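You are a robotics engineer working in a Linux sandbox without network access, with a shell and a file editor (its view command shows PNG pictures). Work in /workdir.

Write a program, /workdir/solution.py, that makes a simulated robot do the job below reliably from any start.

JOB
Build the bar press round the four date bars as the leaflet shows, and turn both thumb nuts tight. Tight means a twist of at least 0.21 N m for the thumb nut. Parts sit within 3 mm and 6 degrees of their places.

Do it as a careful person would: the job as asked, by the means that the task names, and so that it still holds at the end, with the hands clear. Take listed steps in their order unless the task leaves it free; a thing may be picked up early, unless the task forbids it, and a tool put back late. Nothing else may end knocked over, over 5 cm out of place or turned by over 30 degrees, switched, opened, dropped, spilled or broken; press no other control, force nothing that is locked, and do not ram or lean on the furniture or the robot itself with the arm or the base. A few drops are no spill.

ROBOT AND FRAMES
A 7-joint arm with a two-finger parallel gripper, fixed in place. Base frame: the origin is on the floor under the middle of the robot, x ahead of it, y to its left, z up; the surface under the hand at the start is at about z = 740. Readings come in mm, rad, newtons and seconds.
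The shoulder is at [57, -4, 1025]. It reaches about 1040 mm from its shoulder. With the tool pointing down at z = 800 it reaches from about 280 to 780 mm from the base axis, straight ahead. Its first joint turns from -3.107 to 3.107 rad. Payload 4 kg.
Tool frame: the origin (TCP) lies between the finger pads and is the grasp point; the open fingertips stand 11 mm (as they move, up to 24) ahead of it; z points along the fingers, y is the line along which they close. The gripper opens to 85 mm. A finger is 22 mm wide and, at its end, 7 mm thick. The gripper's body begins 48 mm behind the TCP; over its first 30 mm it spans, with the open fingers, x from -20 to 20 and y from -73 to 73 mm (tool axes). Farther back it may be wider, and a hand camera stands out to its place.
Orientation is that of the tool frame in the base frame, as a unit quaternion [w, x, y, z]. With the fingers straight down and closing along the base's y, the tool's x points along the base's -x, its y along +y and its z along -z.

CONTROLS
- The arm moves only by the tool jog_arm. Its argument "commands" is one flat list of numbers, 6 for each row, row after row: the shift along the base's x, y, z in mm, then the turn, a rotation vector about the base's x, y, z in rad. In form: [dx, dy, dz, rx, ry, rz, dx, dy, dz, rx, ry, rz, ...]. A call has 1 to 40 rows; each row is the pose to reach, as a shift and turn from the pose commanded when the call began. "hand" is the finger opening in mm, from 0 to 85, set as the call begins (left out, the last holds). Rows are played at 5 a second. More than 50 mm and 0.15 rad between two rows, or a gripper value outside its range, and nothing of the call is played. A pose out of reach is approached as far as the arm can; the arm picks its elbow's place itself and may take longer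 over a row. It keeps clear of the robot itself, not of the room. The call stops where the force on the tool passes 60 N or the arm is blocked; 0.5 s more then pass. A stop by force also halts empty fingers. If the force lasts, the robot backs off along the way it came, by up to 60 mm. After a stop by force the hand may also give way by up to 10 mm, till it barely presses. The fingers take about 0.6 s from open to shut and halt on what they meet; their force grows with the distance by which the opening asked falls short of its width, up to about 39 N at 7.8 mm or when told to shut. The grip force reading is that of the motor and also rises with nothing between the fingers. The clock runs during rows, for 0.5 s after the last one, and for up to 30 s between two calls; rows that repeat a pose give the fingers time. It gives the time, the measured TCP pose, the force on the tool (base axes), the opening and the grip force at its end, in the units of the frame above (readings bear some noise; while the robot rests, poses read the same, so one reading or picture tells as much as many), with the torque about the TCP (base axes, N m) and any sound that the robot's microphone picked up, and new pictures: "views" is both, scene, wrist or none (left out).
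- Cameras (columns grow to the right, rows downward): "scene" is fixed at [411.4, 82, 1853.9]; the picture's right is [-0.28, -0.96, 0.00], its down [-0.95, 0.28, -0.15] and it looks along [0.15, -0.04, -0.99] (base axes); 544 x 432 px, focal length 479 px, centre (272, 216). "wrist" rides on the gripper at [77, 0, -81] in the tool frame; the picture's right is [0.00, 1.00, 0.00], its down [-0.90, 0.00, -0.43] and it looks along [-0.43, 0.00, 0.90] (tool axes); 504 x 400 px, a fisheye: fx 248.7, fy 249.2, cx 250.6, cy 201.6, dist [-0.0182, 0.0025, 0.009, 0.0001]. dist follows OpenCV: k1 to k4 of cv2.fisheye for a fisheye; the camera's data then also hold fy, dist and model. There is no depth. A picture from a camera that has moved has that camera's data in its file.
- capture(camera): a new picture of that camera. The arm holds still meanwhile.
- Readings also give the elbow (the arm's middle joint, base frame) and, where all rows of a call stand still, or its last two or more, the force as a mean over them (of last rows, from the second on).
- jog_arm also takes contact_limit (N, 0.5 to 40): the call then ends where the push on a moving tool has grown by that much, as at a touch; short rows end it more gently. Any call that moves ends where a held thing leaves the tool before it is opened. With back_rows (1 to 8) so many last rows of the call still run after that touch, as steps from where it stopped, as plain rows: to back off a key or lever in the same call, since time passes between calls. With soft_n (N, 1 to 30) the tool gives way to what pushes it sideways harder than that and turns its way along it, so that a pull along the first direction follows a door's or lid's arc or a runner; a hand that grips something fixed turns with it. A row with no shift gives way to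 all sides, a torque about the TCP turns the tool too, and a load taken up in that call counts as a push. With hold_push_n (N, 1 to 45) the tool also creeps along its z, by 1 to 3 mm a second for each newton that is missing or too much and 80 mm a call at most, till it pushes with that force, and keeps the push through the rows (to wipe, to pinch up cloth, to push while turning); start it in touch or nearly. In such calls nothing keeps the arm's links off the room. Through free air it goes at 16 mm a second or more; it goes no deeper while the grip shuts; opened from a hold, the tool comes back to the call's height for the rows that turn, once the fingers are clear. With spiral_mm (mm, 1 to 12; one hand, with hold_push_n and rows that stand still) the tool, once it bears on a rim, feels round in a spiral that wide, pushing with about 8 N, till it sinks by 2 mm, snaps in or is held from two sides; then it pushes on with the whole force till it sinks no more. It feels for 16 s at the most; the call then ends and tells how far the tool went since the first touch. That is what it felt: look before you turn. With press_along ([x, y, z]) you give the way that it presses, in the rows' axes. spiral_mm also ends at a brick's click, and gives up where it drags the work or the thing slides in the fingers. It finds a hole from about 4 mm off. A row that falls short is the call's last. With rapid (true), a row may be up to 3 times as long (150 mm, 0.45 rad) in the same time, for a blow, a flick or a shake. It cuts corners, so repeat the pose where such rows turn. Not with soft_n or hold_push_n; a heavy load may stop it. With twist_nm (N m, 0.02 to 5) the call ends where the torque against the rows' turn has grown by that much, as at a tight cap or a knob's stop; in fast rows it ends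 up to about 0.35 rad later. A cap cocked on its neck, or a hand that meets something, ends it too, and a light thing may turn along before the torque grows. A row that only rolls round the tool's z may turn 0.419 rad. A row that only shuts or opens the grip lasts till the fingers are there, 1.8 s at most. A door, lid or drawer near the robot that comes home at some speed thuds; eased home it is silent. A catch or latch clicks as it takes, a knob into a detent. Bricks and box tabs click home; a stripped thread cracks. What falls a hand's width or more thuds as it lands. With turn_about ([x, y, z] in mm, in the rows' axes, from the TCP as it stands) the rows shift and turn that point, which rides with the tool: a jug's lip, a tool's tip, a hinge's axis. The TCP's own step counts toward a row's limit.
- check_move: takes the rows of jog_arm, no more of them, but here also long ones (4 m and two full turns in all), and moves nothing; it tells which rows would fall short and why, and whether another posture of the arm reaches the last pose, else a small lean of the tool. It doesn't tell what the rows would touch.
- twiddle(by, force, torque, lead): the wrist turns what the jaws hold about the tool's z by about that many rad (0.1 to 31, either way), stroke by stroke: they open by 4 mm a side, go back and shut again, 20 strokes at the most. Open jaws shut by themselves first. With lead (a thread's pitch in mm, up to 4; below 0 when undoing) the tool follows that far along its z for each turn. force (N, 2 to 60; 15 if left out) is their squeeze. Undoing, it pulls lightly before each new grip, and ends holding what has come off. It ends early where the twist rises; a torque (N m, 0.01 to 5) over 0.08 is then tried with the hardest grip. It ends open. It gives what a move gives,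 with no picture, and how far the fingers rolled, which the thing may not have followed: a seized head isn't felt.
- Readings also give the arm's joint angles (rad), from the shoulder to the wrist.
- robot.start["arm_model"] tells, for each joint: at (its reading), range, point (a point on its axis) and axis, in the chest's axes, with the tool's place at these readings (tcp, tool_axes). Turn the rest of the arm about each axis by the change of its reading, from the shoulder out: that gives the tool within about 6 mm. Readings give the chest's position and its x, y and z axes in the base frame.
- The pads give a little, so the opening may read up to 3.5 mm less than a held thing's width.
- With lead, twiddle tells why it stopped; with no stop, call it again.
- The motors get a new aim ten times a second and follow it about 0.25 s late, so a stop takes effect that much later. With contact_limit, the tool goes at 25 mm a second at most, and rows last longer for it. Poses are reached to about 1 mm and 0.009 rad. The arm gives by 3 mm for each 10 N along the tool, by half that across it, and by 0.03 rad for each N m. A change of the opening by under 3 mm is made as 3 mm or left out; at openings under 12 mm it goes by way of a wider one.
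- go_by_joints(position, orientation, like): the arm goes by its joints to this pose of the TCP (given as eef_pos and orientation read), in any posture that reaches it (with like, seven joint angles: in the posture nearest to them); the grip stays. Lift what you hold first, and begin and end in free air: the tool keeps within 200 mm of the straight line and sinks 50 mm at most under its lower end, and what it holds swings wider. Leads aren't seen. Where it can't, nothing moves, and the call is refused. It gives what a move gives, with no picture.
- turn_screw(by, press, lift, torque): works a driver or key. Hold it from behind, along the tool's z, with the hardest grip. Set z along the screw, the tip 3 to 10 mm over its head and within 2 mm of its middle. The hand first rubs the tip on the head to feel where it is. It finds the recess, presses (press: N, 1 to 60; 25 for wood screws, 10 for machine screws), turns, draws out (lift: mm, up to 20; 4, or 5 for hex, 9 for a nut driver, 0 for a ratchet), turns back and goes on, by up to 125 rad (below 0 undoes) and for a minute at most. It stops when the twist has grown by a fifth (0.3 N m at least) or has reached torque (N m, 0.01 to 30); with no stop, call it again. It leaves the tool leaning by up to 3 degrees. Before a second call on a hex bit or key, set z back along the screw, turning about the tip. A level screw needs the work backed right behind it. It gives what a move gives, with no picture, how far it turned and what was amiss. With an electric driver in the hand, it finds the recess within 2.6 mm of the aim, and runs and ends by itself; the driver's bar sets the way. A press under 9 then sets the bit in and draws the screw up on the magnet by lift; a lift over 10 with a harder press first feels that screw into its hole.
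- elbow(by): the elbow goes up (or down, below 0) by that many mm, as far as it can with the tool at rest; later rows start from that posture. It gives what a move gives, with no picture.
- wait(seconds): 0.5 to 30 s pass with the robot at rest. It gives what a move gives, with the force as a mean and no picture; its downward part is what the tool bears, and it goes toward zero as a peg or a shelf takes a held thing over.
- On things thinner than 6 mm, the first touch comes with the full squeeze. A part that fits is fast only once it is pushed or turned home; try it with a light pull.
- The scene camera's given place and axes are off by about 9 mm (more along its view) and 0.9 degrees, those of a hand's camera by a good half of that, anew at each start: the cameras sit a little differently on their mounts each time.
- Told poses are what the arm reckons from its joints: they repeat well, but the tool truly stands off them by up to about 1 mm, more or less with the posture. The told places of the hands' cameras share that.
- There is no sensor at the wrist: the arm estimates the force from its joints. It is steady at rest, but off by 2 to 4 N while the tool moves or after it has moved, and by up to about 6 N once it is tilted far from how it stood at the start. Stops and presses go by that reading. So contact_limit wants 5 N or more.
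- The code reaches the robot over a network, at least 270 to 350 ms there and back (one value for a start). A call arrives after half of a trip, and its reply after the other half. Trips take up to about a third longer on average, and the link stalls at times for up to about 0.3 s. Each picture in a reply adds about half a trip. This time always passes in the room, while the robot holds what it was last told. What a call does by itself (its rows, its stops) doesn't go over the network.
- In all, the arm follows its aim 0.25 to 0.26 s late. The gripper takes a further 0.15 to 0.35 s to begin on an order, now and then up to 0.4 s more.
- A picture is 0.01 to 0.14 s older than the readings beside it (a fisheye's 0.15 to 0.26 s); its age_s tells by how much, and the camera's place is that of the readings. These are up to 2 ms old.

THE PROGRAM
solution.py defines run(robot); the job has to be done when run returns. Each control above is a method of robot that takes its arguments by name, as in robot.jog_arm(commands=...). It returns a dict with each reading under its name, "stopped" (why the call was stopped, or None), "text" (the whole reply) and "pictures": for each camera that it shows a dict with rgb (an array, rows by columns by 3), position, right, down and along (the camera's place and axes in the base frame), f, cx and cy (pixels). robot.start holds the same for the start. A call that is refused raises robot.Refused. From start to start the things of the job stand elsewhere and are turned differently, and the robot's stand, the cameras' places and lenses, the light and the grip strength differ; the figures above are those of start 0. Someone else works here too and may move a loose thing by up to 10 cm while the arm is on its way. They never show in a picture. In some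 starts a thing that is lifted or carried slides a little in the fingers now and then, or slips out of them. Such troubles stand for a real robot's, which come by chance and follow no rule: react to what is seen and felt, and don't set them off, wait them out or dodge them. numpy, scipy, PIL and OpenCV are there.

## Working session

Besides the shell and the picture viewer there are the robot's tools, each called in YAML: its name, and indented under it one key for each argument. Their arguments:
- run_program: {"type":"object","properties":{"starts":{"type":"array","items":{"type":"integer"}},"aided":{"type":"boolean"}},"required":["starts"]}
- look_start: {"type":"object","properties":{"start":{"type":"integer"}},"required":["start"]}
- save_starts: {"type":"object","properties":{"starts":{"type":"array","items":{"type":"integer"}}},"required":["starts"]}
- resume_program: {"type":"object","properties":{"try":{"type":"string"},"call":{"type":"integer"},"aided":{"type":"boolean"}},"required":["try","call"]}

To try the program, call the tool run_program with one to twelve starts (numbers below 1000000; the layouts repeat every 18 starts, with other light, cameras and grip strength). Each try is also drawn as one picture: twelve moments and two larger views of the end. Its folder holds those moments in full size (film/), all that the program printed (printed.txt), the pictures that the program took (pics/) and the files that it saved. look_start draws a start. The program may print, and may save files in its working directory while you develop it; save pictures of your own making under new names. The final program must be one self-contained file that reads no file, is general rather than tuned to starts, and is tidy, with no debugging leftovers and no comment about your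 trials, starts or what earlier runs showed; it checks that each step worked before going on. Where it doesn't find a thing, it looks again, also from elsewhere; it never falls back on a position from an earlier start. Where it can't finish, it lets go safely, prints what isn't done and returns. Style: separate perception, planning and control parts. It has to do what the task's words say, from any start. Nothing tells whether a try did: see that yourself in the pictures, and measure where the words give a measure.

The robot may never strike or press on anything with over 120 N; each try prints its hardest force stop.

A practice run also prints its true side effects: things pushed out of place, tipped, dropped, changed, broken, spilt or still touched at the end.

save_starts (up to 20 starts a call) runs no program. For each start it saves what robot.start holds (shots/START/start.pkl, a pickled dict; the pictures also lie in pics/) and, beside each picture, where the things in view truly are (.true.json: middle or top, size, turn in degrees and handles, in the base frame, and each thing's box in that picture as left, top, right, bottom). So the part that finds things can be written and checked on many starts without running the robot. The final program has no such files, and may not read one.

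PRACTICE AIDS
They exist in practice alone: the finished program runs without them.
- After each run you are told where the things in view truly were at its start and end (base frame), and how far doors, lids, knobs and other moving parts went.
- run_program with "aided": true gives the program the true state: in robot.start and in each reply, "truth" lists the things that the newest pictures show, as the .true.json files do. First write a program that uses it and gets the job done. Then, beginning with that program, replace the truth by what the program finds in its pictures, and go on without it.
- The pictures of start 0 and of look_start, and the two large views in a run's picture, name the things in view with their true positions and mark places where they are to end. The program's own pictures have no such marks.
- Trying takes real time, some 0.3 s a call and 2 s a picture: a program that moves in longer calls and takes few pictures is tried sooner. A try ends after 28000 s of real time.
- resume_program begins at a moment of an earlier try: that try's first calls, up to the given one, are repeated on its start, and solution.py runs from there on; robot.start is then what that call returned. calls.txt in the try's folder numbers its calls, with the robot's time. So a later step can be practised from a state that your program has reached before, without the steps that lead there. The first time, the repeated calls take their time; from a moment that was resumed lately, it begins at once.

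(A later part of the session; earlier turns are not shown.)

View /workdir/runs/002_start5/pics/000_scene.png

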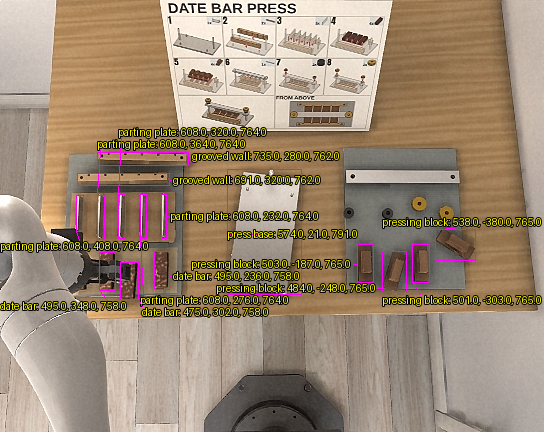

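```bash
cd /workdir; python3 -c "
from PIL import Image
im=Image.open('shots/5/pics/000_scene.png'); im.crop((150,0,410,140)).resize((1560,840),Image.LANCZOS).save('tmp/a.png')
"; cat shots/5/pics/000_wrist.true.json | head -c 600; ls runs runs/*
```

```text
{"time_s": 0.0, "things": [{"name": "press base", "centre": [574.0, 21.0, 791.0], "size": [250.0, 125.0, 102.0], "yaw": 172.0, "tilt": 0, "foot_top_z": [740.0, 842.0], "box": [66, 139, 141, 295]}, {"name": "grooved wall", "centre": [691.0, 320.0, 762.0], "size": [190.0, 16.0, 28.0], "yaw": -90.0, "tilt": 0, "foot_top_z": [748.0, 776.0], "box": [210, 260, 314, 278]}, {"name": "grooved wall", "centre": [735.0, 280.0, 762.0], "size": [190.0, 16.0, 28.0], "yaw": -92.0, "tilt": 0, "foot_top_z": [748.0, 776.0], "box": [192, 277, 291, 294]}, {"name": "parting plate", "centre": [608.0, 408.0, 764.0], runs:
002_start5

runs/002_start5:
pics
```

View /workdir/tmp/a.png

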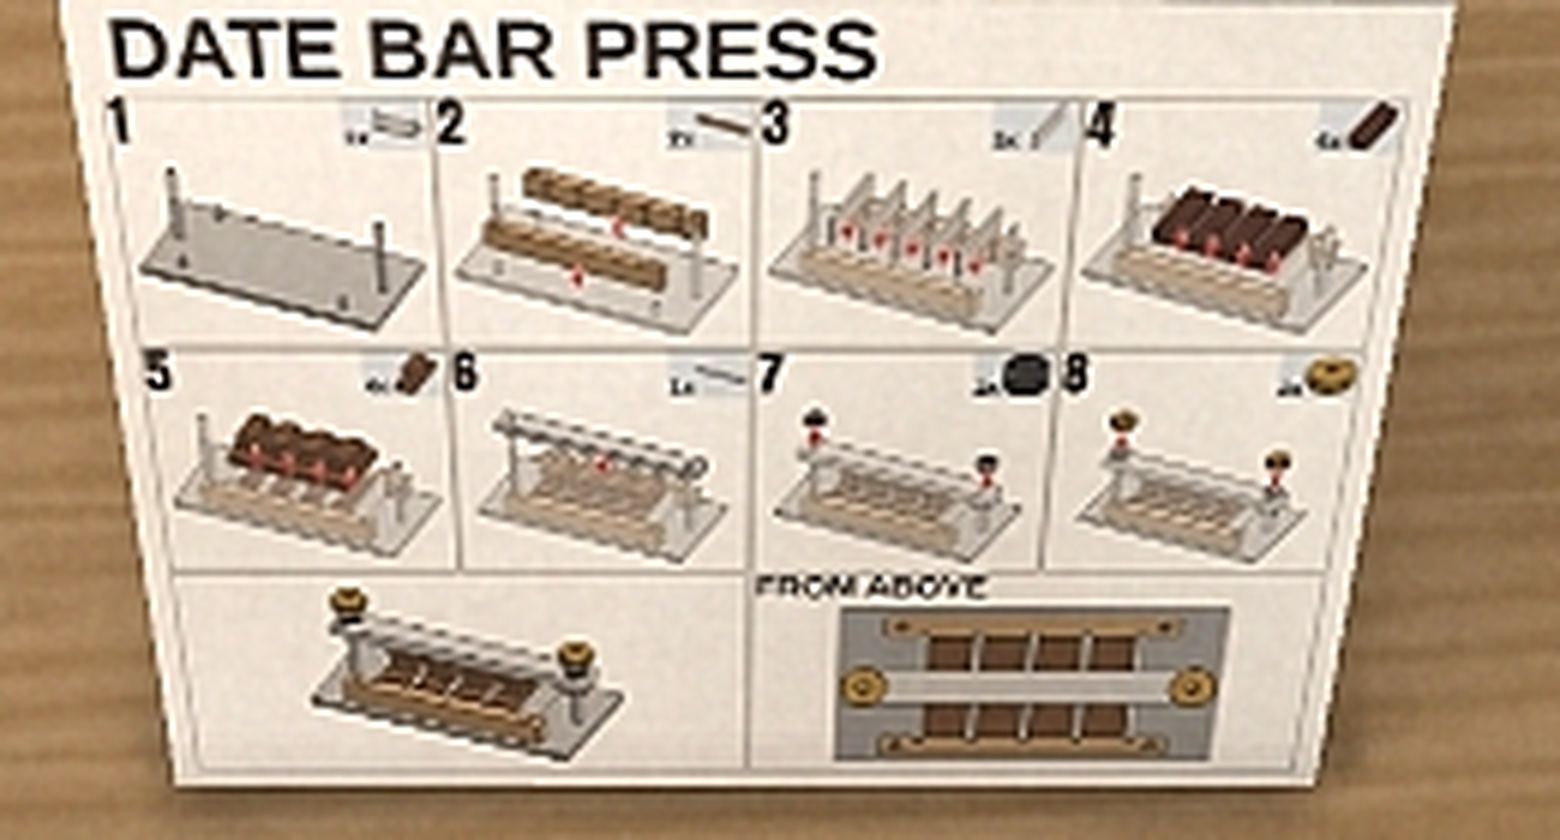

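```bash
cd /workdir; cat > solution.py <<'EOF'
import numpy as np, json, pickle, time
from scipy.spatial.transform import Rotation as Rot

def quat_R(q): return Rot.from_quat([q[1],q[2],q[3],q[0]]).as_matrix()
DOWN=np.diag([-1.,1.,-1.])
def down(yaw,pitch=0): return Rot.from_euler('z',yaw,degrees=True).as_matrix()@Rot.from_euler('y',pitch,degrees=True).as_matrix()@DOWN
class Arm:
    def __init__(s,robot):
        s.r=robot; s.last=robot.start
        s.p=np.array(robot.start['eef_pos'],float); s.R=quat_R(robot.start['orientation'])
    def go(s,p,R=None,step=45,**kw):
        R=s.R if R is None else R
        d=np.array(p,float)-s.p; rv=Rot.from_matrix(R@s.R.T).as_rotvec()
        n=int(max(1,np.ceil(np.linalg.norm(d)/step),np.ceil(np.linalg.norm(rv)/0.14)))
        rows=[list(d*k/n)+list(rv*k/n) for k in range(1,n+1)]
        rows+= [rows[-1]]*2
        s.last=s.r.jog_arm(commands=[float(x) for r in rows for x in r],**kw)
        s.p=np.array(p,float); s.R=R
        return s.last
def run(robot):
    a=Arm(robot)
    print([t['name'] for t in robot.start['truth']] if isinstance(robot.start['truth'],list) else robot.start['truth'])
    poses=[((720,-280,900),0,0),((700,-280,830),0,0),((620,-280,830),0,0),((600,44,900),0,0),((620,44,870),0,0),((740,44,880),0,0),((770,320,830),0,0),((770,260,810),0,0),((670,320,820),0,0),((560,320,820),0,0),((700,100,1000),0,-35),((780,150,950),0,-45),((780,0,950),0,-45)]
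    for p,yaw,pi in poses:
        t=time.time()
        if abs(p[1]-a.p[1])>100: 
            a.go((a.p[0],a.p[1],950)); a.go((p[0],p[1],950))
        r=a.go(p,down(yaw,pi),views='wrist')
        print(r['text']); print(r['truth']); print('real',time.time()-t)
EOF
```

```text
(no output)
```

run_program:
  starts: [0]
  aided: true

```text
start 0: the program ran to its end; ended at 46 s after 23 calls; force stops 0; side effects: none; picture: runs/003_start0/film.png
truly, at the start (base frame, mm): press base middle [671.0, 44.0, 791.0], turned 167.0 degrees; grooved wall middle [741.0, 320.0, 762.0], turned -90.0 degrees; grooved wall middle [788.0, 320.0, 762.0], turned 90.0 degrees; parting plate middle [658.0, 408.0, 764.0], turned -90.0 degrees; parting plate middle [658.0, 364.0, 764.0], turned -90.0 degrees; parting plate middle [658.0, 320.0, 764.0], turned -90.0 degrees; parting plate middle [658.0, 276.0, 764.0], turned -90.0 degrees; parting plate middle [658.0, 232.0, 764.0], turned -90.0 degrees; date bar middle [548.0, 443.0, 758.0], turned -55.0 degrees; pressing block middle [537.0, -181.0, 765.0], turned -86.0 degrees; date bar middle [545.0, 348.0, 758.0], turned -90.0 degrees; pressing block middle [541.0, -239.0, 765.0], turned -86.0 degrees; date bar middle [545.0, 292.0, 758.0], turned -90.0 degrees; pressing block middle [491.0, -286.0, 765.0], turned -87.0 degrees; date bar middle [545.0, 236.0, 758.0], turned -90.0 degrees; pressing block middle [578.0, -401.0, 763.0], turned 109.0 degrees
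truly, at the end (base frame, mm): press base middle [671.0, 44.0, 791.0], turned 167.0 degrees; grooved wall middle [741.0, 320.0, 762.0], turned -90.0 degrees; grooved wall middle [788.0, 320.0, 762.0], turned 90.0 degrees; parting plate middle [658.0, 408.0, 764.0], turned -90.0 degrees; parting plate middle [658.0, 364.0, 764.0], turned -90.0 degrees; parting plate middle [658.0, 320.0, 764.0], turned -90.0 degrees; parting plate middle [658.0, 276.0, 764.0], turned -90.0 degrees; parting plate middle [658.0, 232.0, 764.0], turned -90.0 degrees; date bar middle [548.0, 443.0, 758.0], turned -55.0 degrees; pressing block middle [537.0, -181.0, 765.0], turned -86.0 degrees; date bar middle [545.0, 348.0, 758.0], turned -90.0 degrees; pressing block middle [541.0, -239.0, 765.0], turned -86.0 degrees; date bar middle [545.0, 292.0, 758.0], turned -90.0 degrees; pressing block middle [491.0, -286.0, 765.0], turned -87.0 degrees; date bar middle [545.0, 236.0, 758.0], turned -90.0 degrees; pressing block middle [578.0, -401.0, 763.0], turned 109.0 degrees
9, 1.025, 2.014]
elbow: [299.9, -303.2, 1191.8]
joints allow a turn about the tool's z of: [5.76, -1.047]
chest position: [-0.1, 0.0, 1024.7]
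chest axes: [[1.0, 0.0, 0.0], [0.0, 1.0, 0.0], [0.0, 0.0, 1.0]]
[{'name': 'press base', 'centre': [671.0, 44.0, 791.0], 'size': [250.0, 125.0, 102.0], 'yaw': 167.0, 'tilt': 0, 'foot_top_z': [740.0, 842.0]}, {'name': 'grooved wall', 'centre': [741.0, 320.0, 762.0], 'size': [190.0, 16.0, 28.0], 'yaw': -90.0, 'tilt': 0, 'foot_top_z': [748.0, 776.0]}, {'name': 'grooved wall', 'centre': [788.0, 320.0, 762.0], 'size': [190.0, 16.0, 28.0], 'yaw': 90.0, 'tilt': 0, 'foot_top_z': [748.0, 776.0]}, {'name': 'parting plate', 'centre': [658.0, 408.0, 764.0], 'size': [4.0, 88.0, 32.0], 'yaw': -90.0, 'tilt': 0, 'foot_top_z': [748.0, 780.0]}, {'name': 'parting plate', 'centre': [658.0, 364.0, 764.0], 'size': [4.0, 88.0, 32.0], 'yaw': -90.0, 'tilt': 0, 'foot_top_z': [748.0, 780.0]}, {'name': 'parting plate', 'centre': [658.0, 320.0, 764.0], 'size': [4.0, 88.0, 32.0], 'yaw': -90.0, 'tilt': 0, 'foot_top_z': [748.0, 780.0]}, {'name': 'parting plate', 'centre': [658.0, 276.0, 764.0], 'size': [4.0, 88.0, 32.0], 'yaw': -90.0, 'tilt': 0, 'foot_top_z': [748.0, 780.0]}, {'name': 'parting plate', 'centre': [658.0, 232.0, 764.0], 'size': [4.0, 88.0, 32.0], 'yaw': -90.0, 'tilt': 0, 'foot_top_z': [748.0, 780.0]}, {'name': 'date bar', 'centre': [548.0, 443.0, 758.0], 'size': [27.0, 75.0, 20.0], 'yaw': -55.0, 'tilt': 0, 'foot_top_z': [748.0, 768.0]}, {'name': 'pressing block', 'centre': [537.0, -181.0, 765.0], 'size': [29.0, 78.0, 34.0], 'yaw': -86.0, 'tilt': 0, 'foot_top_z': [748.0, 782.0]}, {'name': 'date bar', 'centre': [545.0, 348.0, 758.0], 'size': [27.0, 75.0, 20.0], 'yaw': -90.0, 'tilt': 0, 'foot_top_z': [748.0, 768.0]}, {'name': 'pressing block', 'centre': [541.0, -239.0, 765.0], 'size': [29.0, 78.0, 34.0], 'yaw': -86.0, 'tilt': 0, 'foot_top_z': [748.0, 782.0]}, {'name': 'date bar', 'centre': [545.0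, 292.0, 758.0], 'size': [27.0, 75.0, 20.0], 'yaw': -90.0, 'tilt': 0, 'foot_top_z': [748.0, 768.0]}, {'name': 'pressing block', 'centre': [491.0, -286.0, 765.0], 'size': [29.0, 78.0, 34.0], 'yaw': -87.0, 'tilt': 0, 'foot_top_z': [748.0, 782.0]}, {'name': 'date bar', 'centre': [545.0, 236.0, 758.0], 'size': [27.0, 75.0, 20.0], 'yaw': -90.0, 'tilt': 0, 'foot_top_z': [748.0, 768.0]}, {'name': 'pressing block', 'centre': [578.0, -401.0, 763.0], 'size': [29.0, 78.0, 34.0], 'yaw': 109.0, 'tilt': 16, 'foot_top_z': [740.0, 786.0]}]
real 2.971820592880249
```

```bash
cd /workdir; ls -R runs/003_start0; cat runs/003_start0/calls.txt | head -30; cut -c1-400 runs/003_start0/printed.txt | head -60; cat runs/003_start0/pics/001*.json
```

```text
runs/003_start0:
calls.txt
film
film.png
pics
printed.txt
solution.py

runs/003_start0/film:
00_0s.png
01_5s.png
02_5s.png
03_11s.png
04_17s.png
05_22s.png
06_22s.png
07_29s.png
08_34s.png
09_41s.png
10_41s.png
11_46s.png

runs/003_start0/pics:
000_scene.json
000_scene.png
000_wrist.json
000_wrist.png
004_wrist.json
004_wrist.png
005_wrist.json
005_wrist.png
006_wrist.json
006_wrist.png
010_wrist.json
010_wrist.png
012_wrist.json
012_wrist.png
013_wrist.json
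013_wrist.png
017_wrist.json
017_wrist.png
018_wrist.json
018_wrist.png
020_wrist.json
020_wrist.png
021_wrist.json
021_wrist.png
025_wrist.json
025_wrist.png
026_wrist.json
026_wrist.png
030_wrist.json
030_wrist.png
1 1.5 s jog_arm
2 5.4 s jog_arm
3 7.0 s jog_arm
4 8.7 s jog_arm
5 10.5 s jog_arm
6 12.5 s jog_arm
7 15.3 s jog_arm
8 16.9 s jog_arm
9 18.4 s jog_arm
10 20.4 s jog_arm
11 22.2 s jog_arm
12 24.8 s jog_arm
13 26.8 s jog_arm
14 28.6 s jog_arm
15 30.6 s jog_arm
16 32.5 s jog_arm
17 34.5 s jog_arm
18 36.9 s jog_arm
19 39.1 s jog_arm
20 41.1 s jog_arm
21 42.7 s jog_arm
22 44.7 s jog_arm
23 46.1 s jog_arm
['press base', 'grooved wall', 'grooved wall', 'parting plate', 'parting plate', 'parting plate', 'parting plate', 'parting plate', 'date bar', 'pressing block', 'date bar', 'pressing block', 'date bar', 'pressing block', 'date bar', 'pressing block']
time_s: 7.0
eef_pos: [671.0, -221.5, 899.7]
orientation: [0.0, 0.0, 1.0, 0.0]
force: [-1.4, 0.7, 0.5]
mean force: [-0.82, 1.18, 0.27]
torque: [-0.2, -0.21, 0.05]
finger_gap: 85.1
finger_force: 0.1
joint angles: [-0.677, 1.333, -1.669, 0.794, 1.466, 1.805, 3.0]
elbow: [370.1, -264.9, 1129.8]
joints allow a turn about the tool's z of: [6.109, 0.0]
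chest position: [-0.1, 0.0, 1024.7]
chest axes: [[1.0, 0.0, 0.0], [0.0, 1.0, 0.0], [0.0, 0.0, 1.0]]
[{'name': 'press base', 'centre': [671.0, 44.0, 791.0], 'size': [250.0, 125.0, 102.0], 'yaw': 167.0, 'tilt': 0, 'foot_top_z': [740.0, 842.0]}, {'name': 'grooved wall', 'centre': [741.0, 320.0, 762.0], 'size': [190.0, 16.0, 28.0], 'yaw': -90.0, 'tilt': 0, 'foot_top_z': [748.0, 776.0]}, {'name': 'grooved wall', 'centre': [788.0, 320.0, 762.0], 'size': [190.0, 16.0, 28.0], 'yaw': 90.0, 'tilt': 0, 'fo
real 4.087813854217529
time_s: 8.7
eef_pos: [650.8, -220.7, 830.1]
orientation: [0.0, 0.0, 1.0, 0.0]
force: [-0.2, 2.5, 0.3]
mean force: [-0.39, 2.28, 0.06]
torque: [-0.54, -0.07, 0.15]
finger_gap: 85.1
finger_force: 0.2
joint angles: [-0.77, 1.435, -1.655, 1.007, 1.499, 1.712, 2.892]
elbow: [350.1, -298.2, 1088.1]
joints allow a turn about the tool's z of: [5.934, -0.175]
chest position: [-0.1, 0.0, 1024.7]
chest axes: [[1.0, 0.0, 0.0], [0.0, 1.0, 0.0], [0.0, 0.0, 1.0]]
[{'name': 'press base', 'centre': [671.0, 44.0, 791.0], 'size': [250.0, 125.0, 102.0], 'yaw': 167.0, 'tilt': 0, 'foot_top_z': [740.0, 842.0]}, {'name': 'grooved wall', 'centre': [741.0, 320.0, 762.0], 'size': [190.0, 16.0, 28.0], 'yaw': -90.0, 'tilt': 0, 'foot_top_z': [748.0, 776.0]}, {'name': 'grooved wall', 'centre': [788.0, 320.0, 762.0], 'size': [190.0, 16.0, 28.0], 'yaw': 90.0, 'tilt': 0, 'fo
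real 1.2703912258148193
time_s: 10.5
eef_pos: [570.5, -220.9, 829.8]
orientation: [0.001, 0.0, 1.0, 0.0]
force: [0.1, 2.1, 1.0]
mean force: [-1.26, 2.42, 1.31]
torque: [-0.34, -0.05, -0.01]
finger_gap: 85.1
finger_force: 0.0
joint angles: [-0.963, 1.431, -1.686, 1.367, 1.457, 1.709, 2.721]
elbow: [287.0, -349.0, 1089.1]
joints allow a turn about the tool's z of: [6.283, -0.349]
chest position: [-0.1, 0.0, 1024.7]
chest axes: [[1.0, 0.0, 0.0], [0.0, 1.0, 0.0], [0.0, 0.0, 1.0]]
[{'name': 'press base', 'centre': [671.0, 44.0, 791.0], 'size': [250.0, 125.0, 102.0], 'yaw': 167.0, 'tilt': 0, 'foot_top_z': [740.0, 842.0]}, {'name': 'grooved wall', 'centre': [741.0, 320.0, 762.0], 'size': [190.0, 16.0, 28.0], 'yaw': -90.0, 'tilt': 0, 'foot_top_z': [748.0, 776.0]}, {'name': 'grooved wall', 'centre': [788.0, 320.0, 762.0], 'size': [190.0, 16.0, 28.0], 'yaw': 90.0, 'tilt': 0, 'fo
real 1.2854070663452148
time_s: 16.9
eef_pos: [550.6, 102.4, 899.9]
orientation: [0.001, 0.0, 1.0, 0.001]
force: [-0.1, 1.3, -0.9]
mean force: [0.02, 1.58, -0.89]
torque: [-0.32, 0.07, 0.2]
finger_gap: 85.1
finger_force: 0.1
joint angles: [-0.44, 1.199, -1.616, 1.51, 1.203, 1.634, 2.053]
elbow: [408.0, -177.0, 1183.1]
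joints allow a turn about the tool's z of: [6.283, -1.047]
chest position: [-0.1, 0.0, 1024.7]
chest axes: [[1.0, 0.0, 0.0], [0.0, 1.0, 0.0], [0.0, 0.0, 1.0]]
[{'name': 'press base', 'centre': [671.0, 44.0, 791.0], 'size': [250.0, 125.0, 102.0], 'yaw': 167.0, 'tilt': 0, 'foot_top_z': [740.0, 842.0]}, {'name': 'grooved wall', 'centre': [741.0, 320.0, 762.0], 'size': [190.0, 16.0, 28.0], 'yaw': -90.0, 'tilt': 0, 'foot_top_z': [748.0, 776.0]}, {'name': 'grooved wall', 'centre': [788.0, 320.0, 762.0], 'size': [190.0, 16.0, 28.0], 'yaw': 90.0, 'tilt': 0, 'focat: 'runs/003_start0/pics/001*.json': No such file or directory
```

View /workdir/runs/003_start0/film.png

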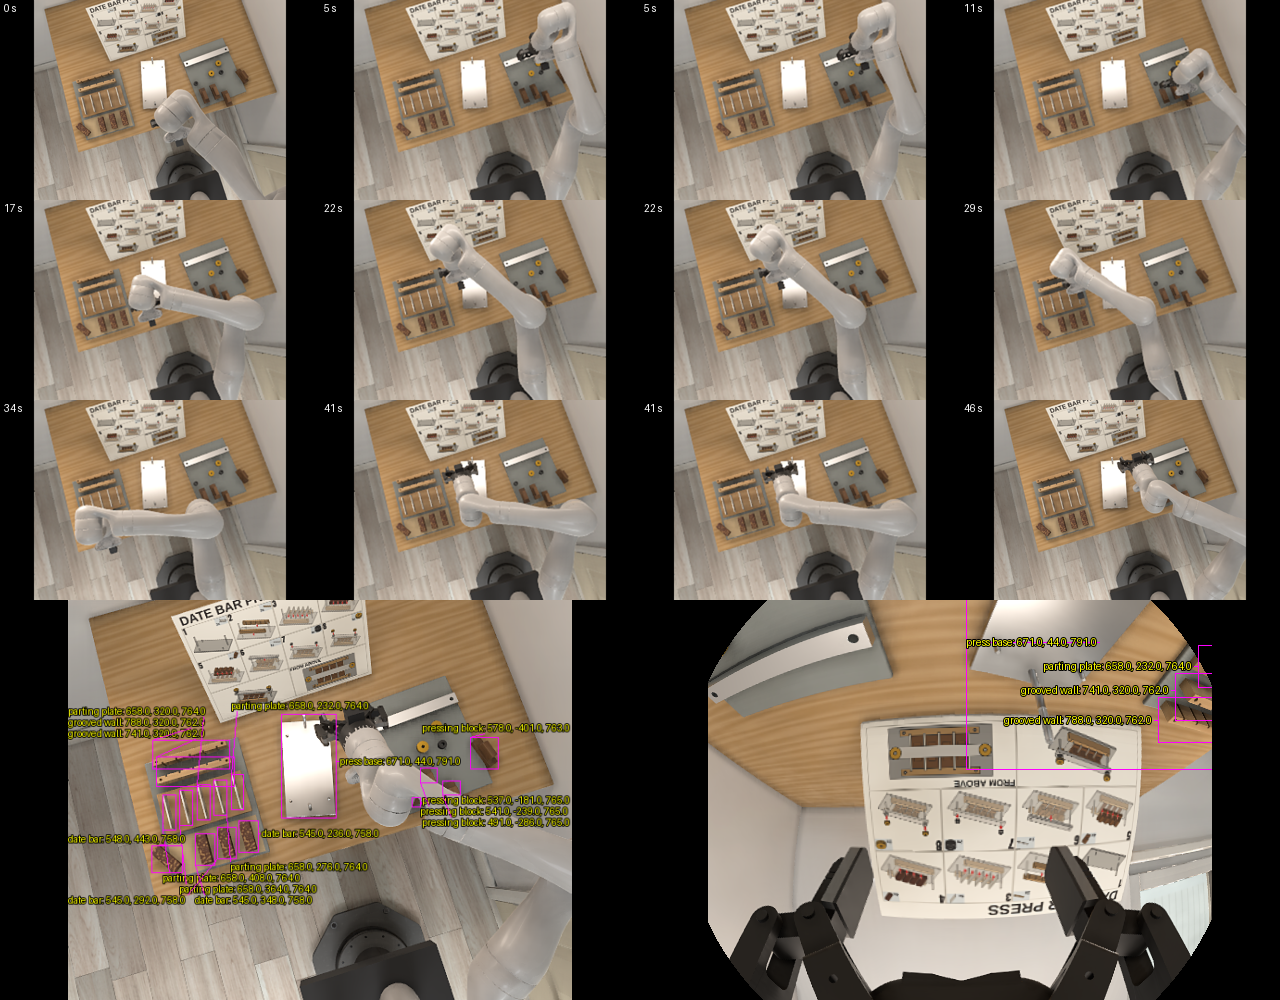

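```bash
cd /workdir; cat > mont.py <<'EOF'
import sys
from PIL import Image, ImageDraw
def mont(files,out,cols=2,scale=1.6):
    ims=[Image.open(f).convert('RGB') for f in files]
    w=int(max(i.width for i in ims)*scale); h=int(max(i.height for i in ims)*scale)
    rows=(len(ims)+cols-1)//cols
    W=Image.new('RGB',(w*cols,h*rows))
    for k,(im,f) in enumerate(zip(ims,files)):
        im=im.resize((int(im.width*scale),int(im.height*scale)),Image.LANCZOS)
        ImageDraw.Draw(im).text((3,3),f.split('/')[-1],fill=(255,255,0))
        W.paste(im,((k%cols)*w,(k//cols)*h))
    W.save(out)
if __name__=='__main__':
    mont(sys.argv[4:],sys.argv[1],int(sys.argv[2]),float(sys.argv[3]))
EOF
P=runs/003_start0/pics; python3 mont.py tmp/a.png 2 1.8 $P/005_wrist.png $P/006_wrist.png $P/012_wrist.png $P/013_wrist.png;  python3 mont.py tmp/b.png 2 1.8 $P/017_wrist.png $P/018_wrist.png $P/020_wrist.png $P/021_wrist.png; cat $P/005_wrist.json
```

```text
{"position": [573.1, -221.2, 911.1], "right": [0.0004, 1.0, 0.0008], "down": [0.9023, -0.0007, 0.4312], "along": [0.4312, 0.0006, -0.9023], "f": 248.7, "cx": 250.6, "cy": 201.6, "fy": 249.2, "dist": [-0.0182, 0.0025, 0.009, 0.0001], "model": "fisheye", "age_s": 0.204}
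```

View /workdir/tmp/a.png

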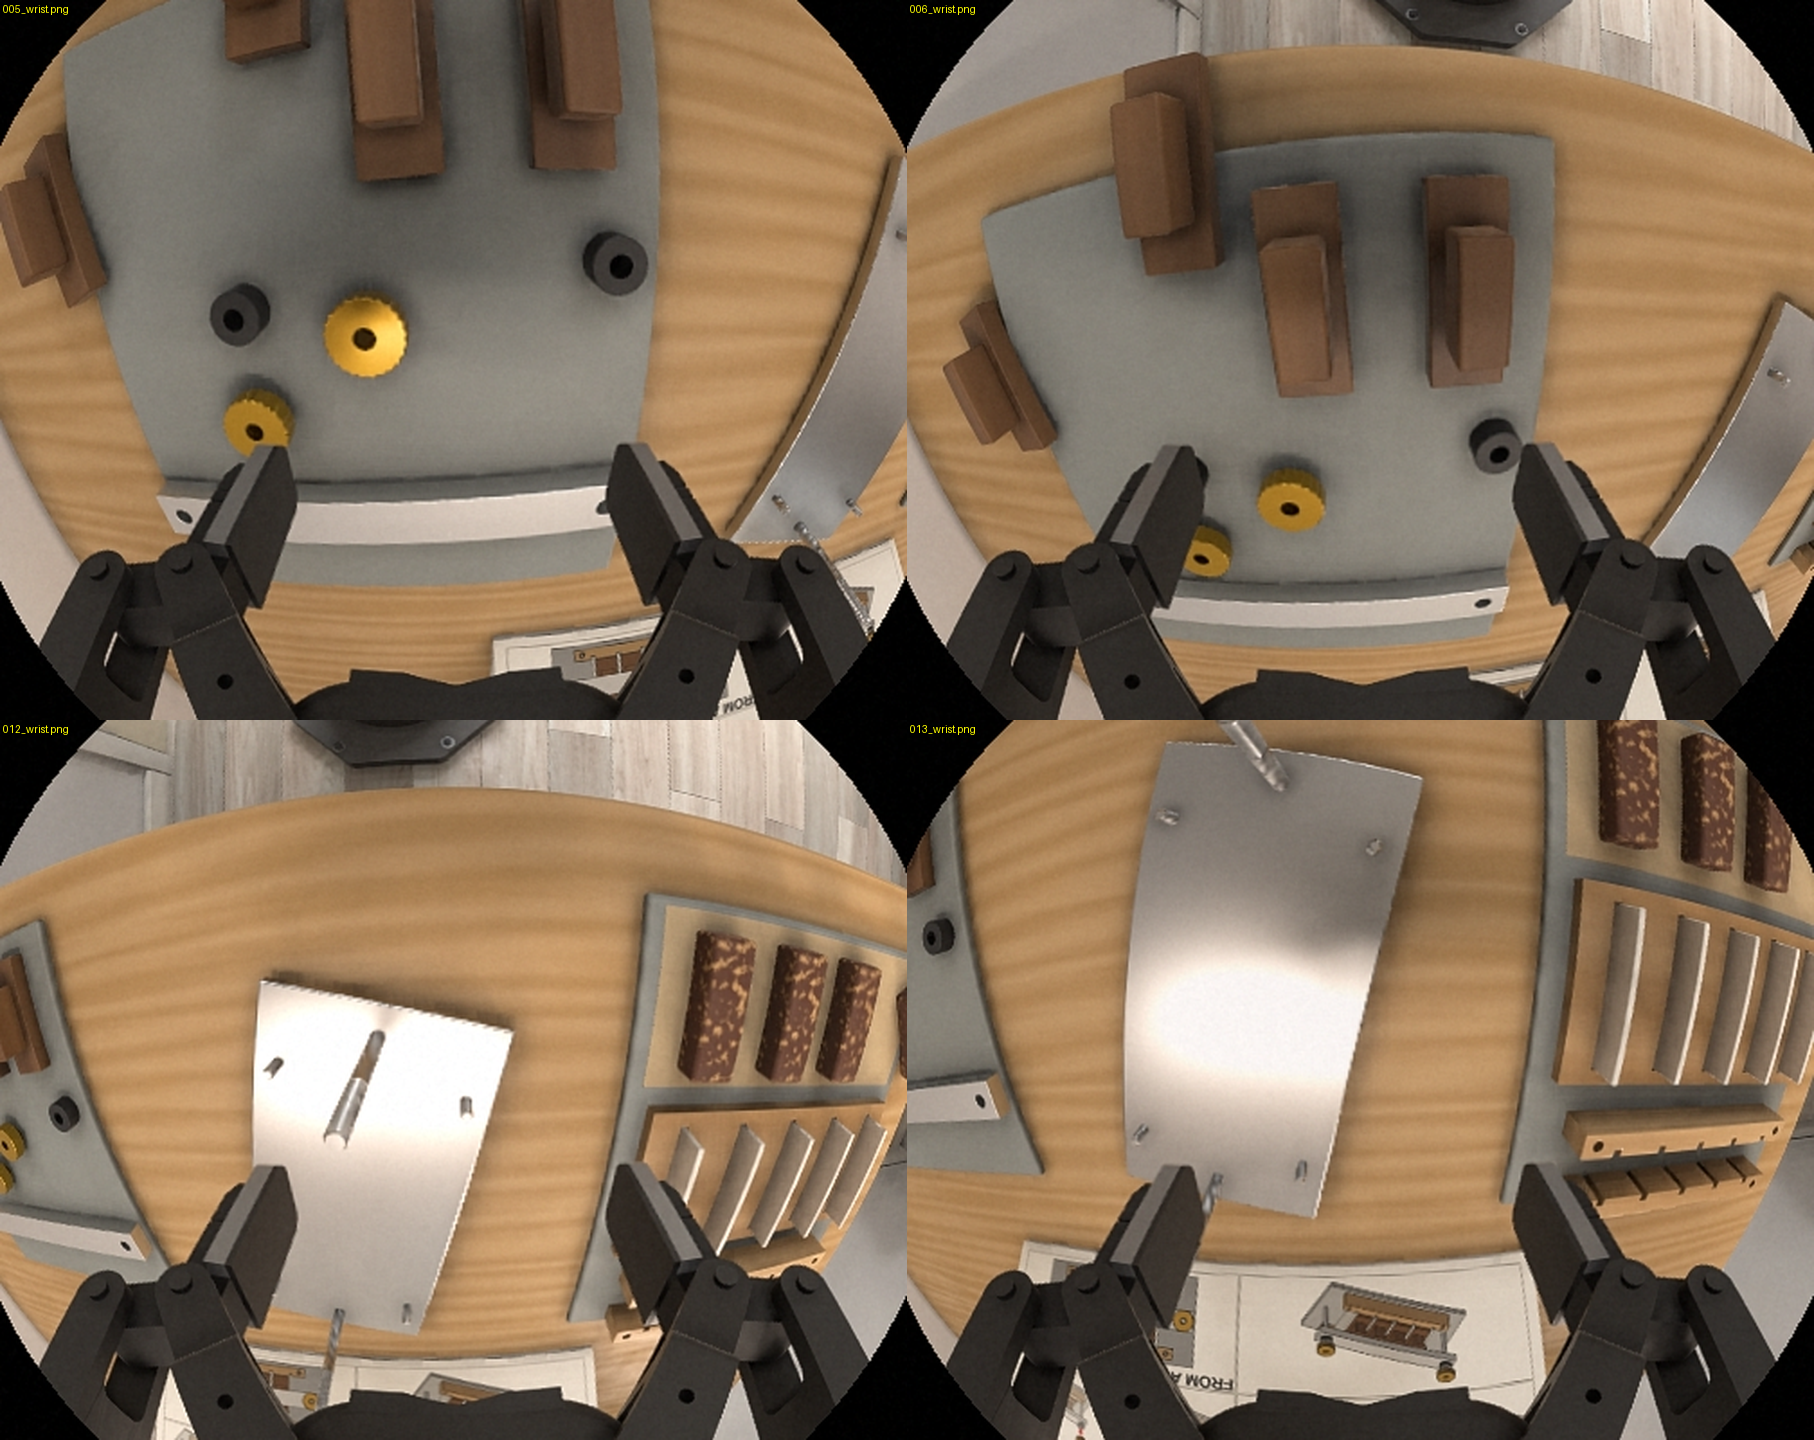

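View /workdir/tmp/b.png

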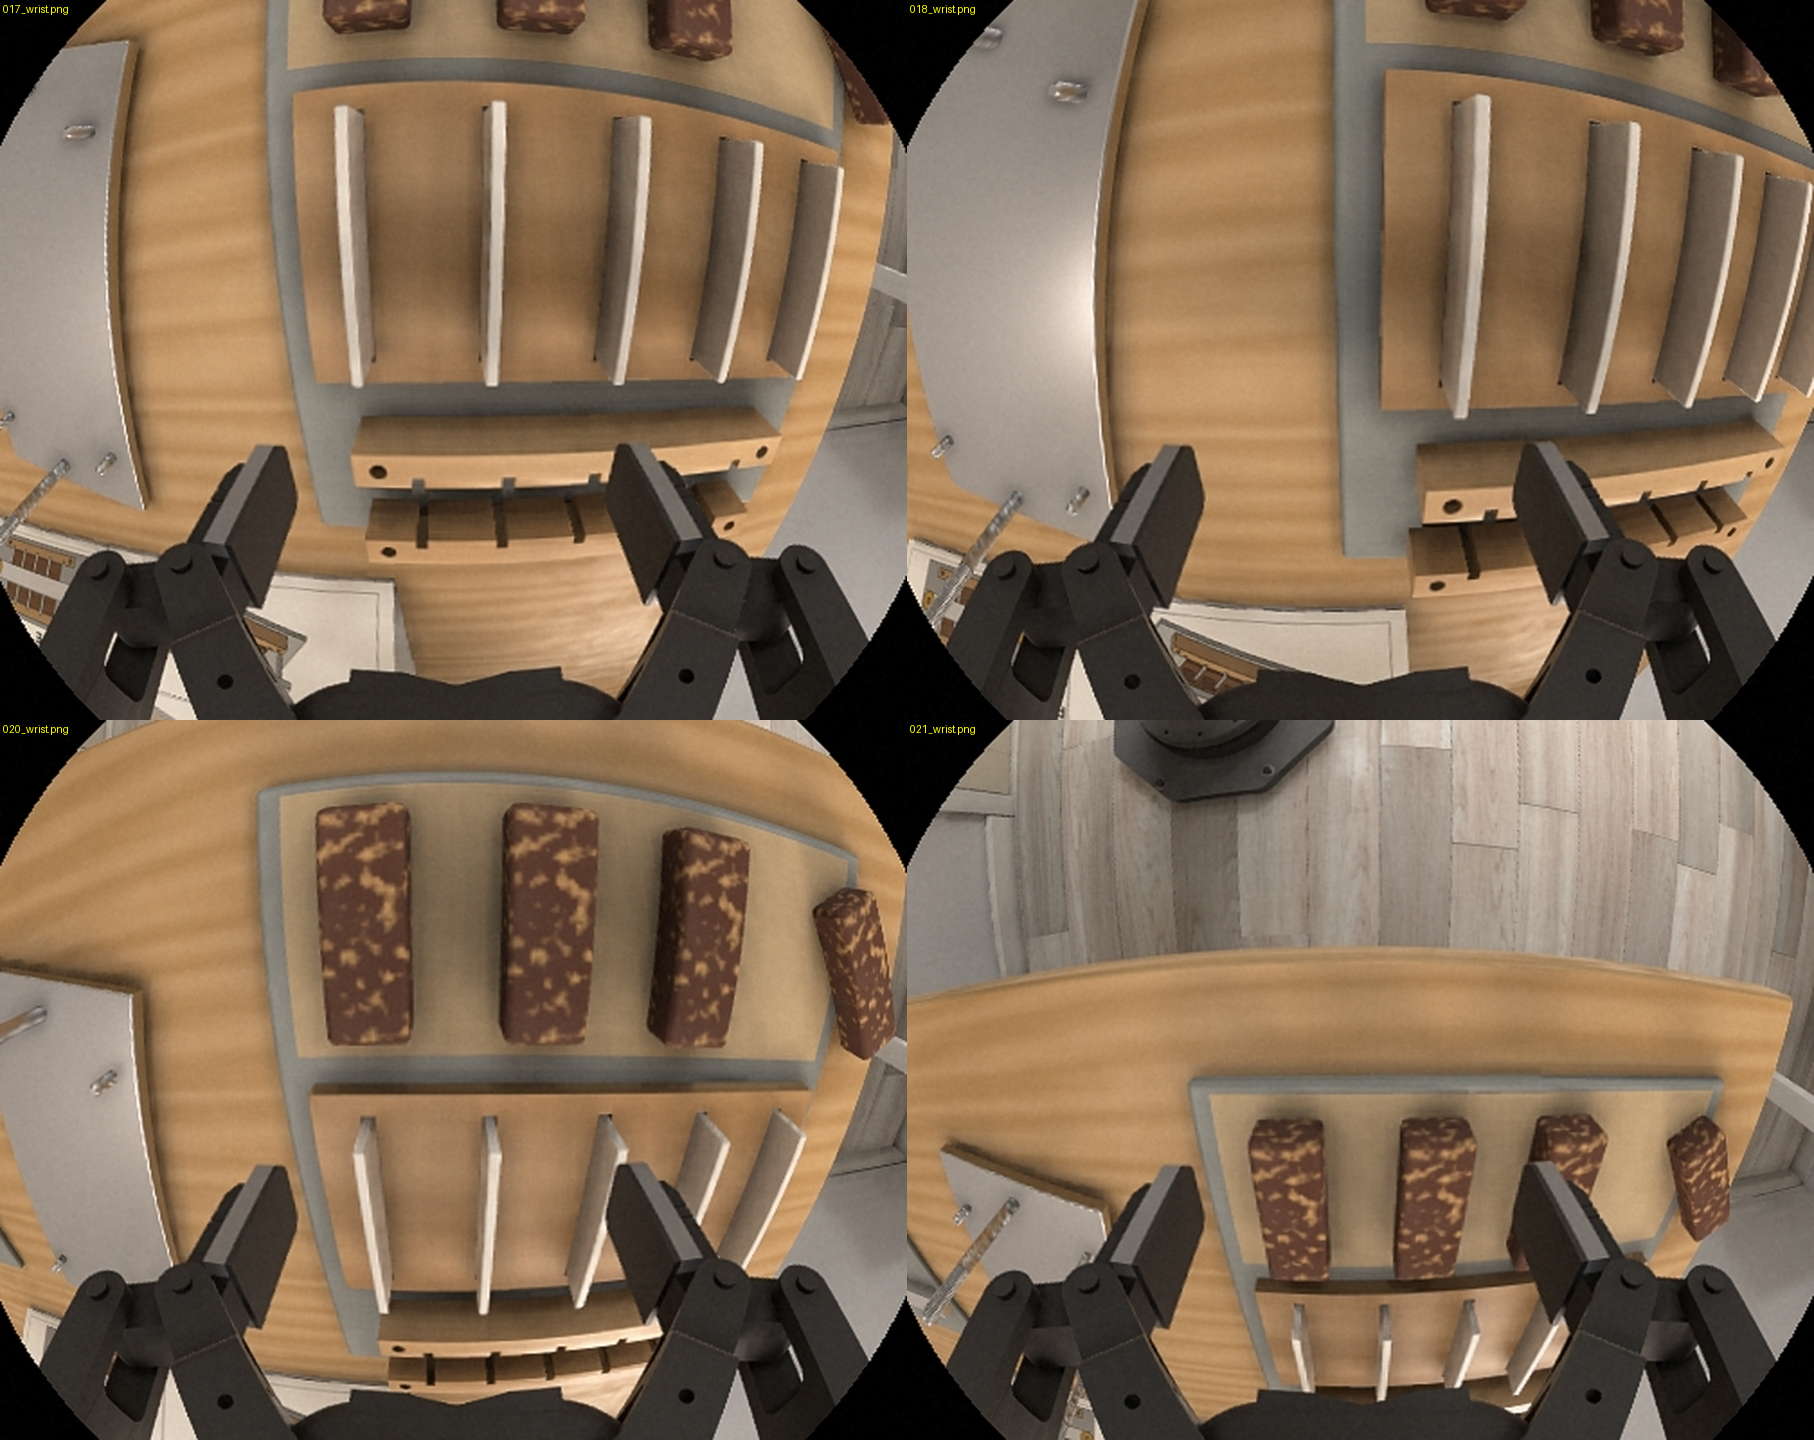

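```bash
cd /workdir; python3 -c "
from PIL import Image
P='runs/003_start0/pics'
a=Image.open(P+'/026_wrist.png').rotate(180).crop((60,40,440,300)).resize((1520,1040),Image.LANCZOS)
b=Image.open(P+'/030_wrist.png').rotate(180).crop((60,60,380,300)).resize((1280,960),Image.LANCZOS)
a.save('tmp/a.png'); b.save('tmp/b.png')"
```

```text
(no output)
```

View /workdir/tmp/a.png

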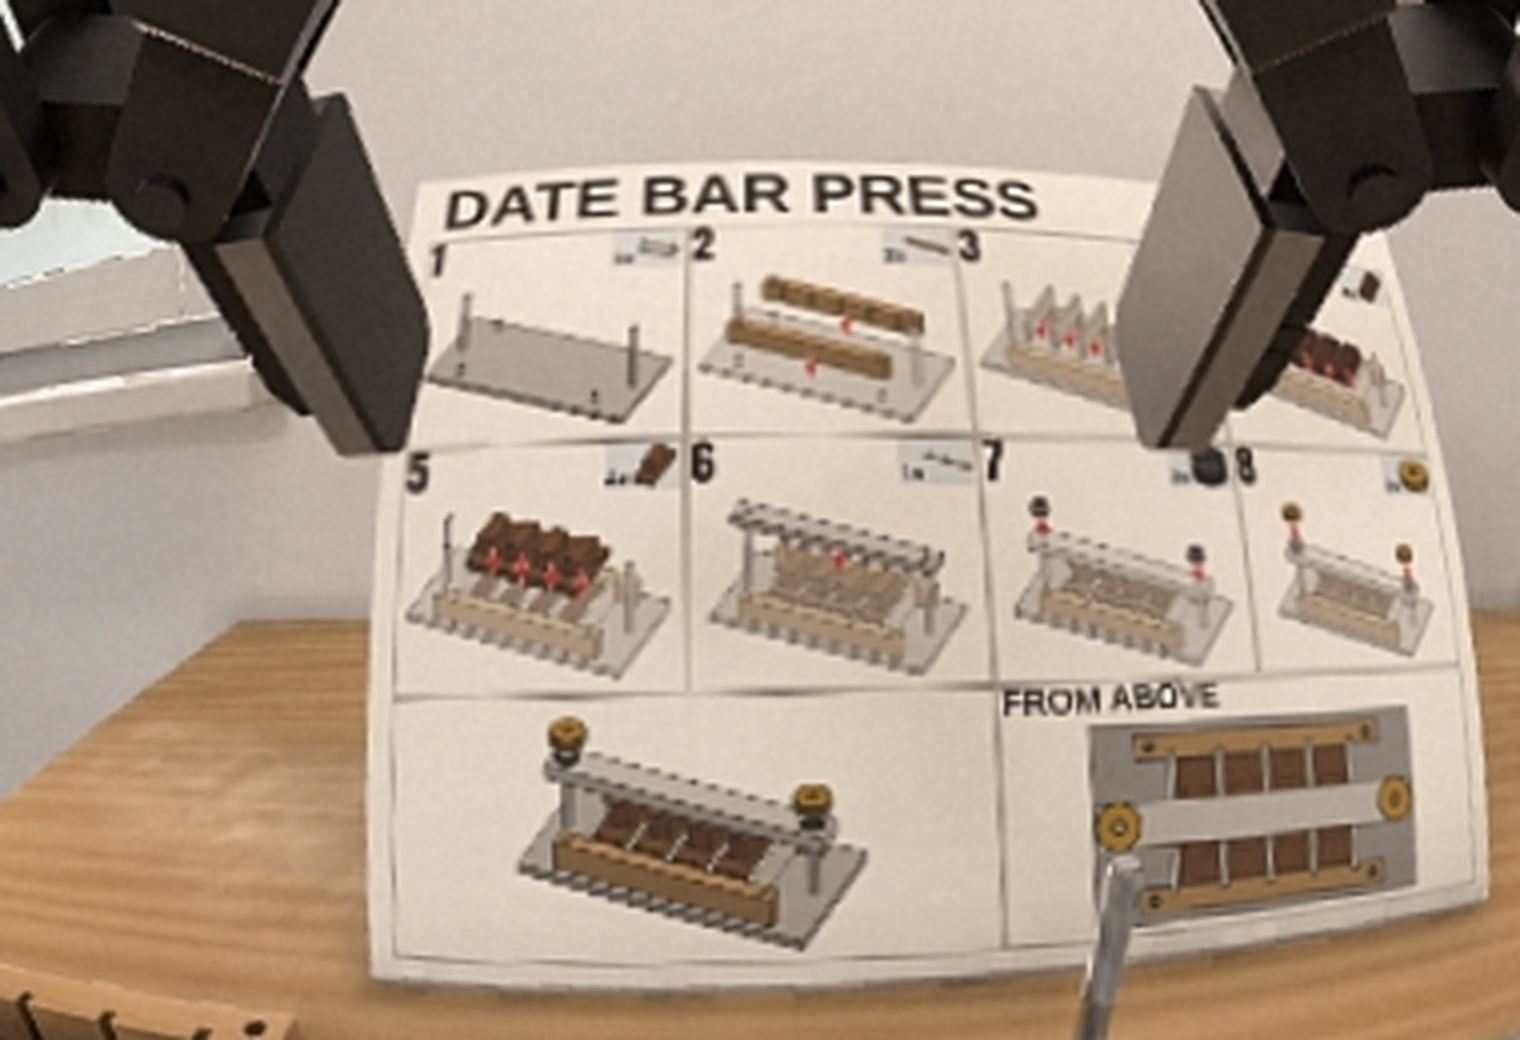

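```bash
cd /workdir; cat > solution.py <<'EOF'
import numpy as np, json, pickle, time
from scipy.spatial.transform import Rotation as Rot

def quat_R(q): return Rot.from_quat([q[1],q[2],q[3],q[0]]).as_matrix()
DOWN=np.diag([-1.,1.,-1.])
def down(yaw,pitch=0,roll=0): return Rot.from_euler('ZYX',[yaw,pitch,roll],degrees=True).as_matrix()@DOWN
LOG=[]
class Arm:
    def __init__(s,robot):
        s.r=robot; s.take(robot.start)
    def take(s,r):
        s.last=r; s.p=np.array(r['eef_pos'],float); s.R=quat_R(r['orientation']); LOG.append(r); return r
    def go(s,p,R=None,step=45,hold=2,**kw):
        R=s.R if R is None else R
        d=np.array(p,float)-s.p; rv=Rot.from_matrix(R@s.R.T).as_rotvec()
        n=int(max(1,np.ceil(np.linalg.norm(d)/step),np.ceil(np.linalg.norm(rv)/0.14)))
        rows=[list(d*k/n)+list(rv*k/n) for k in range(1,n+1)]
        rows+= [rows[-1]]*hold
        r=s.take(s.r.jog_arm(commands=[float(x) for r in rows for x in r],**kw))
        print('go',np.round(p,1),'err',np.round(s.p-p,2),np.round(Rot.from_matrix(s.R@R.T).as_rotvec()*1000,1),r['stopped'],r['joint angles'],r['force'],r['finger_gap'])
        return r
def run(robot):
    a=Arm(robot)
    b=[t for t in robot.start['truth'] if t['name']=='press base'][0]; bx,by,_=b['centre']
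    a.go((a.p[0],a.p[1],1000))
    s=np.sign(a.last['joint angles'][6])
    r=robot.check_move(commands=[600,0,0,0,0,0]); print(r)
    r=robot.check_move(commands=[0,0,0,0,0,3.0,0,0,0,0,0,6.0]); print(r)
    r=robot.check_move(commands=[0,0,0,0,0,-3.0,0,0,0,0,0,-6.0]); print(r)
    a.go((bx-30,by,930),down(s*45))
    for k,(yaw,z) in enumerate([(45,930),(90,930),(135,930),(180,930),(225,930),(270,930),(315,930),(315,890),(270,890),(225,890),(180,890),(135,890),(90,890),(45,890)]):
        a.go((bx-30,by,z),down(s*yaw),views='wrist')
    a.go((bx-30,by,900),down(s*90,25),views='wrist')
    a.go((bx-30,by,900),down(s*90,-25),views='wrist')
    a.go((bx-30,by,900),down(s*180,25),views='wrist')
    a.go((bx-30,by,900),down(s*180,0),views='wrist')
    for h in (60,40,25,12,0,85):
        a.go(a.p,views='wrist',hand=h,hold=6)
    print(a.last['text'])
    for k in range(5): a.go((bx-30,by,900),down(s*180,0))
    for k in range(5): a.go((bx-30+0.3*k,by,900),down(s*180+0.2*k,0))
    pickle.dump(LOG,open('log.pkl','wb'))
EOF
rm -f tmp/*.pkl
```

```text
(no output)
```

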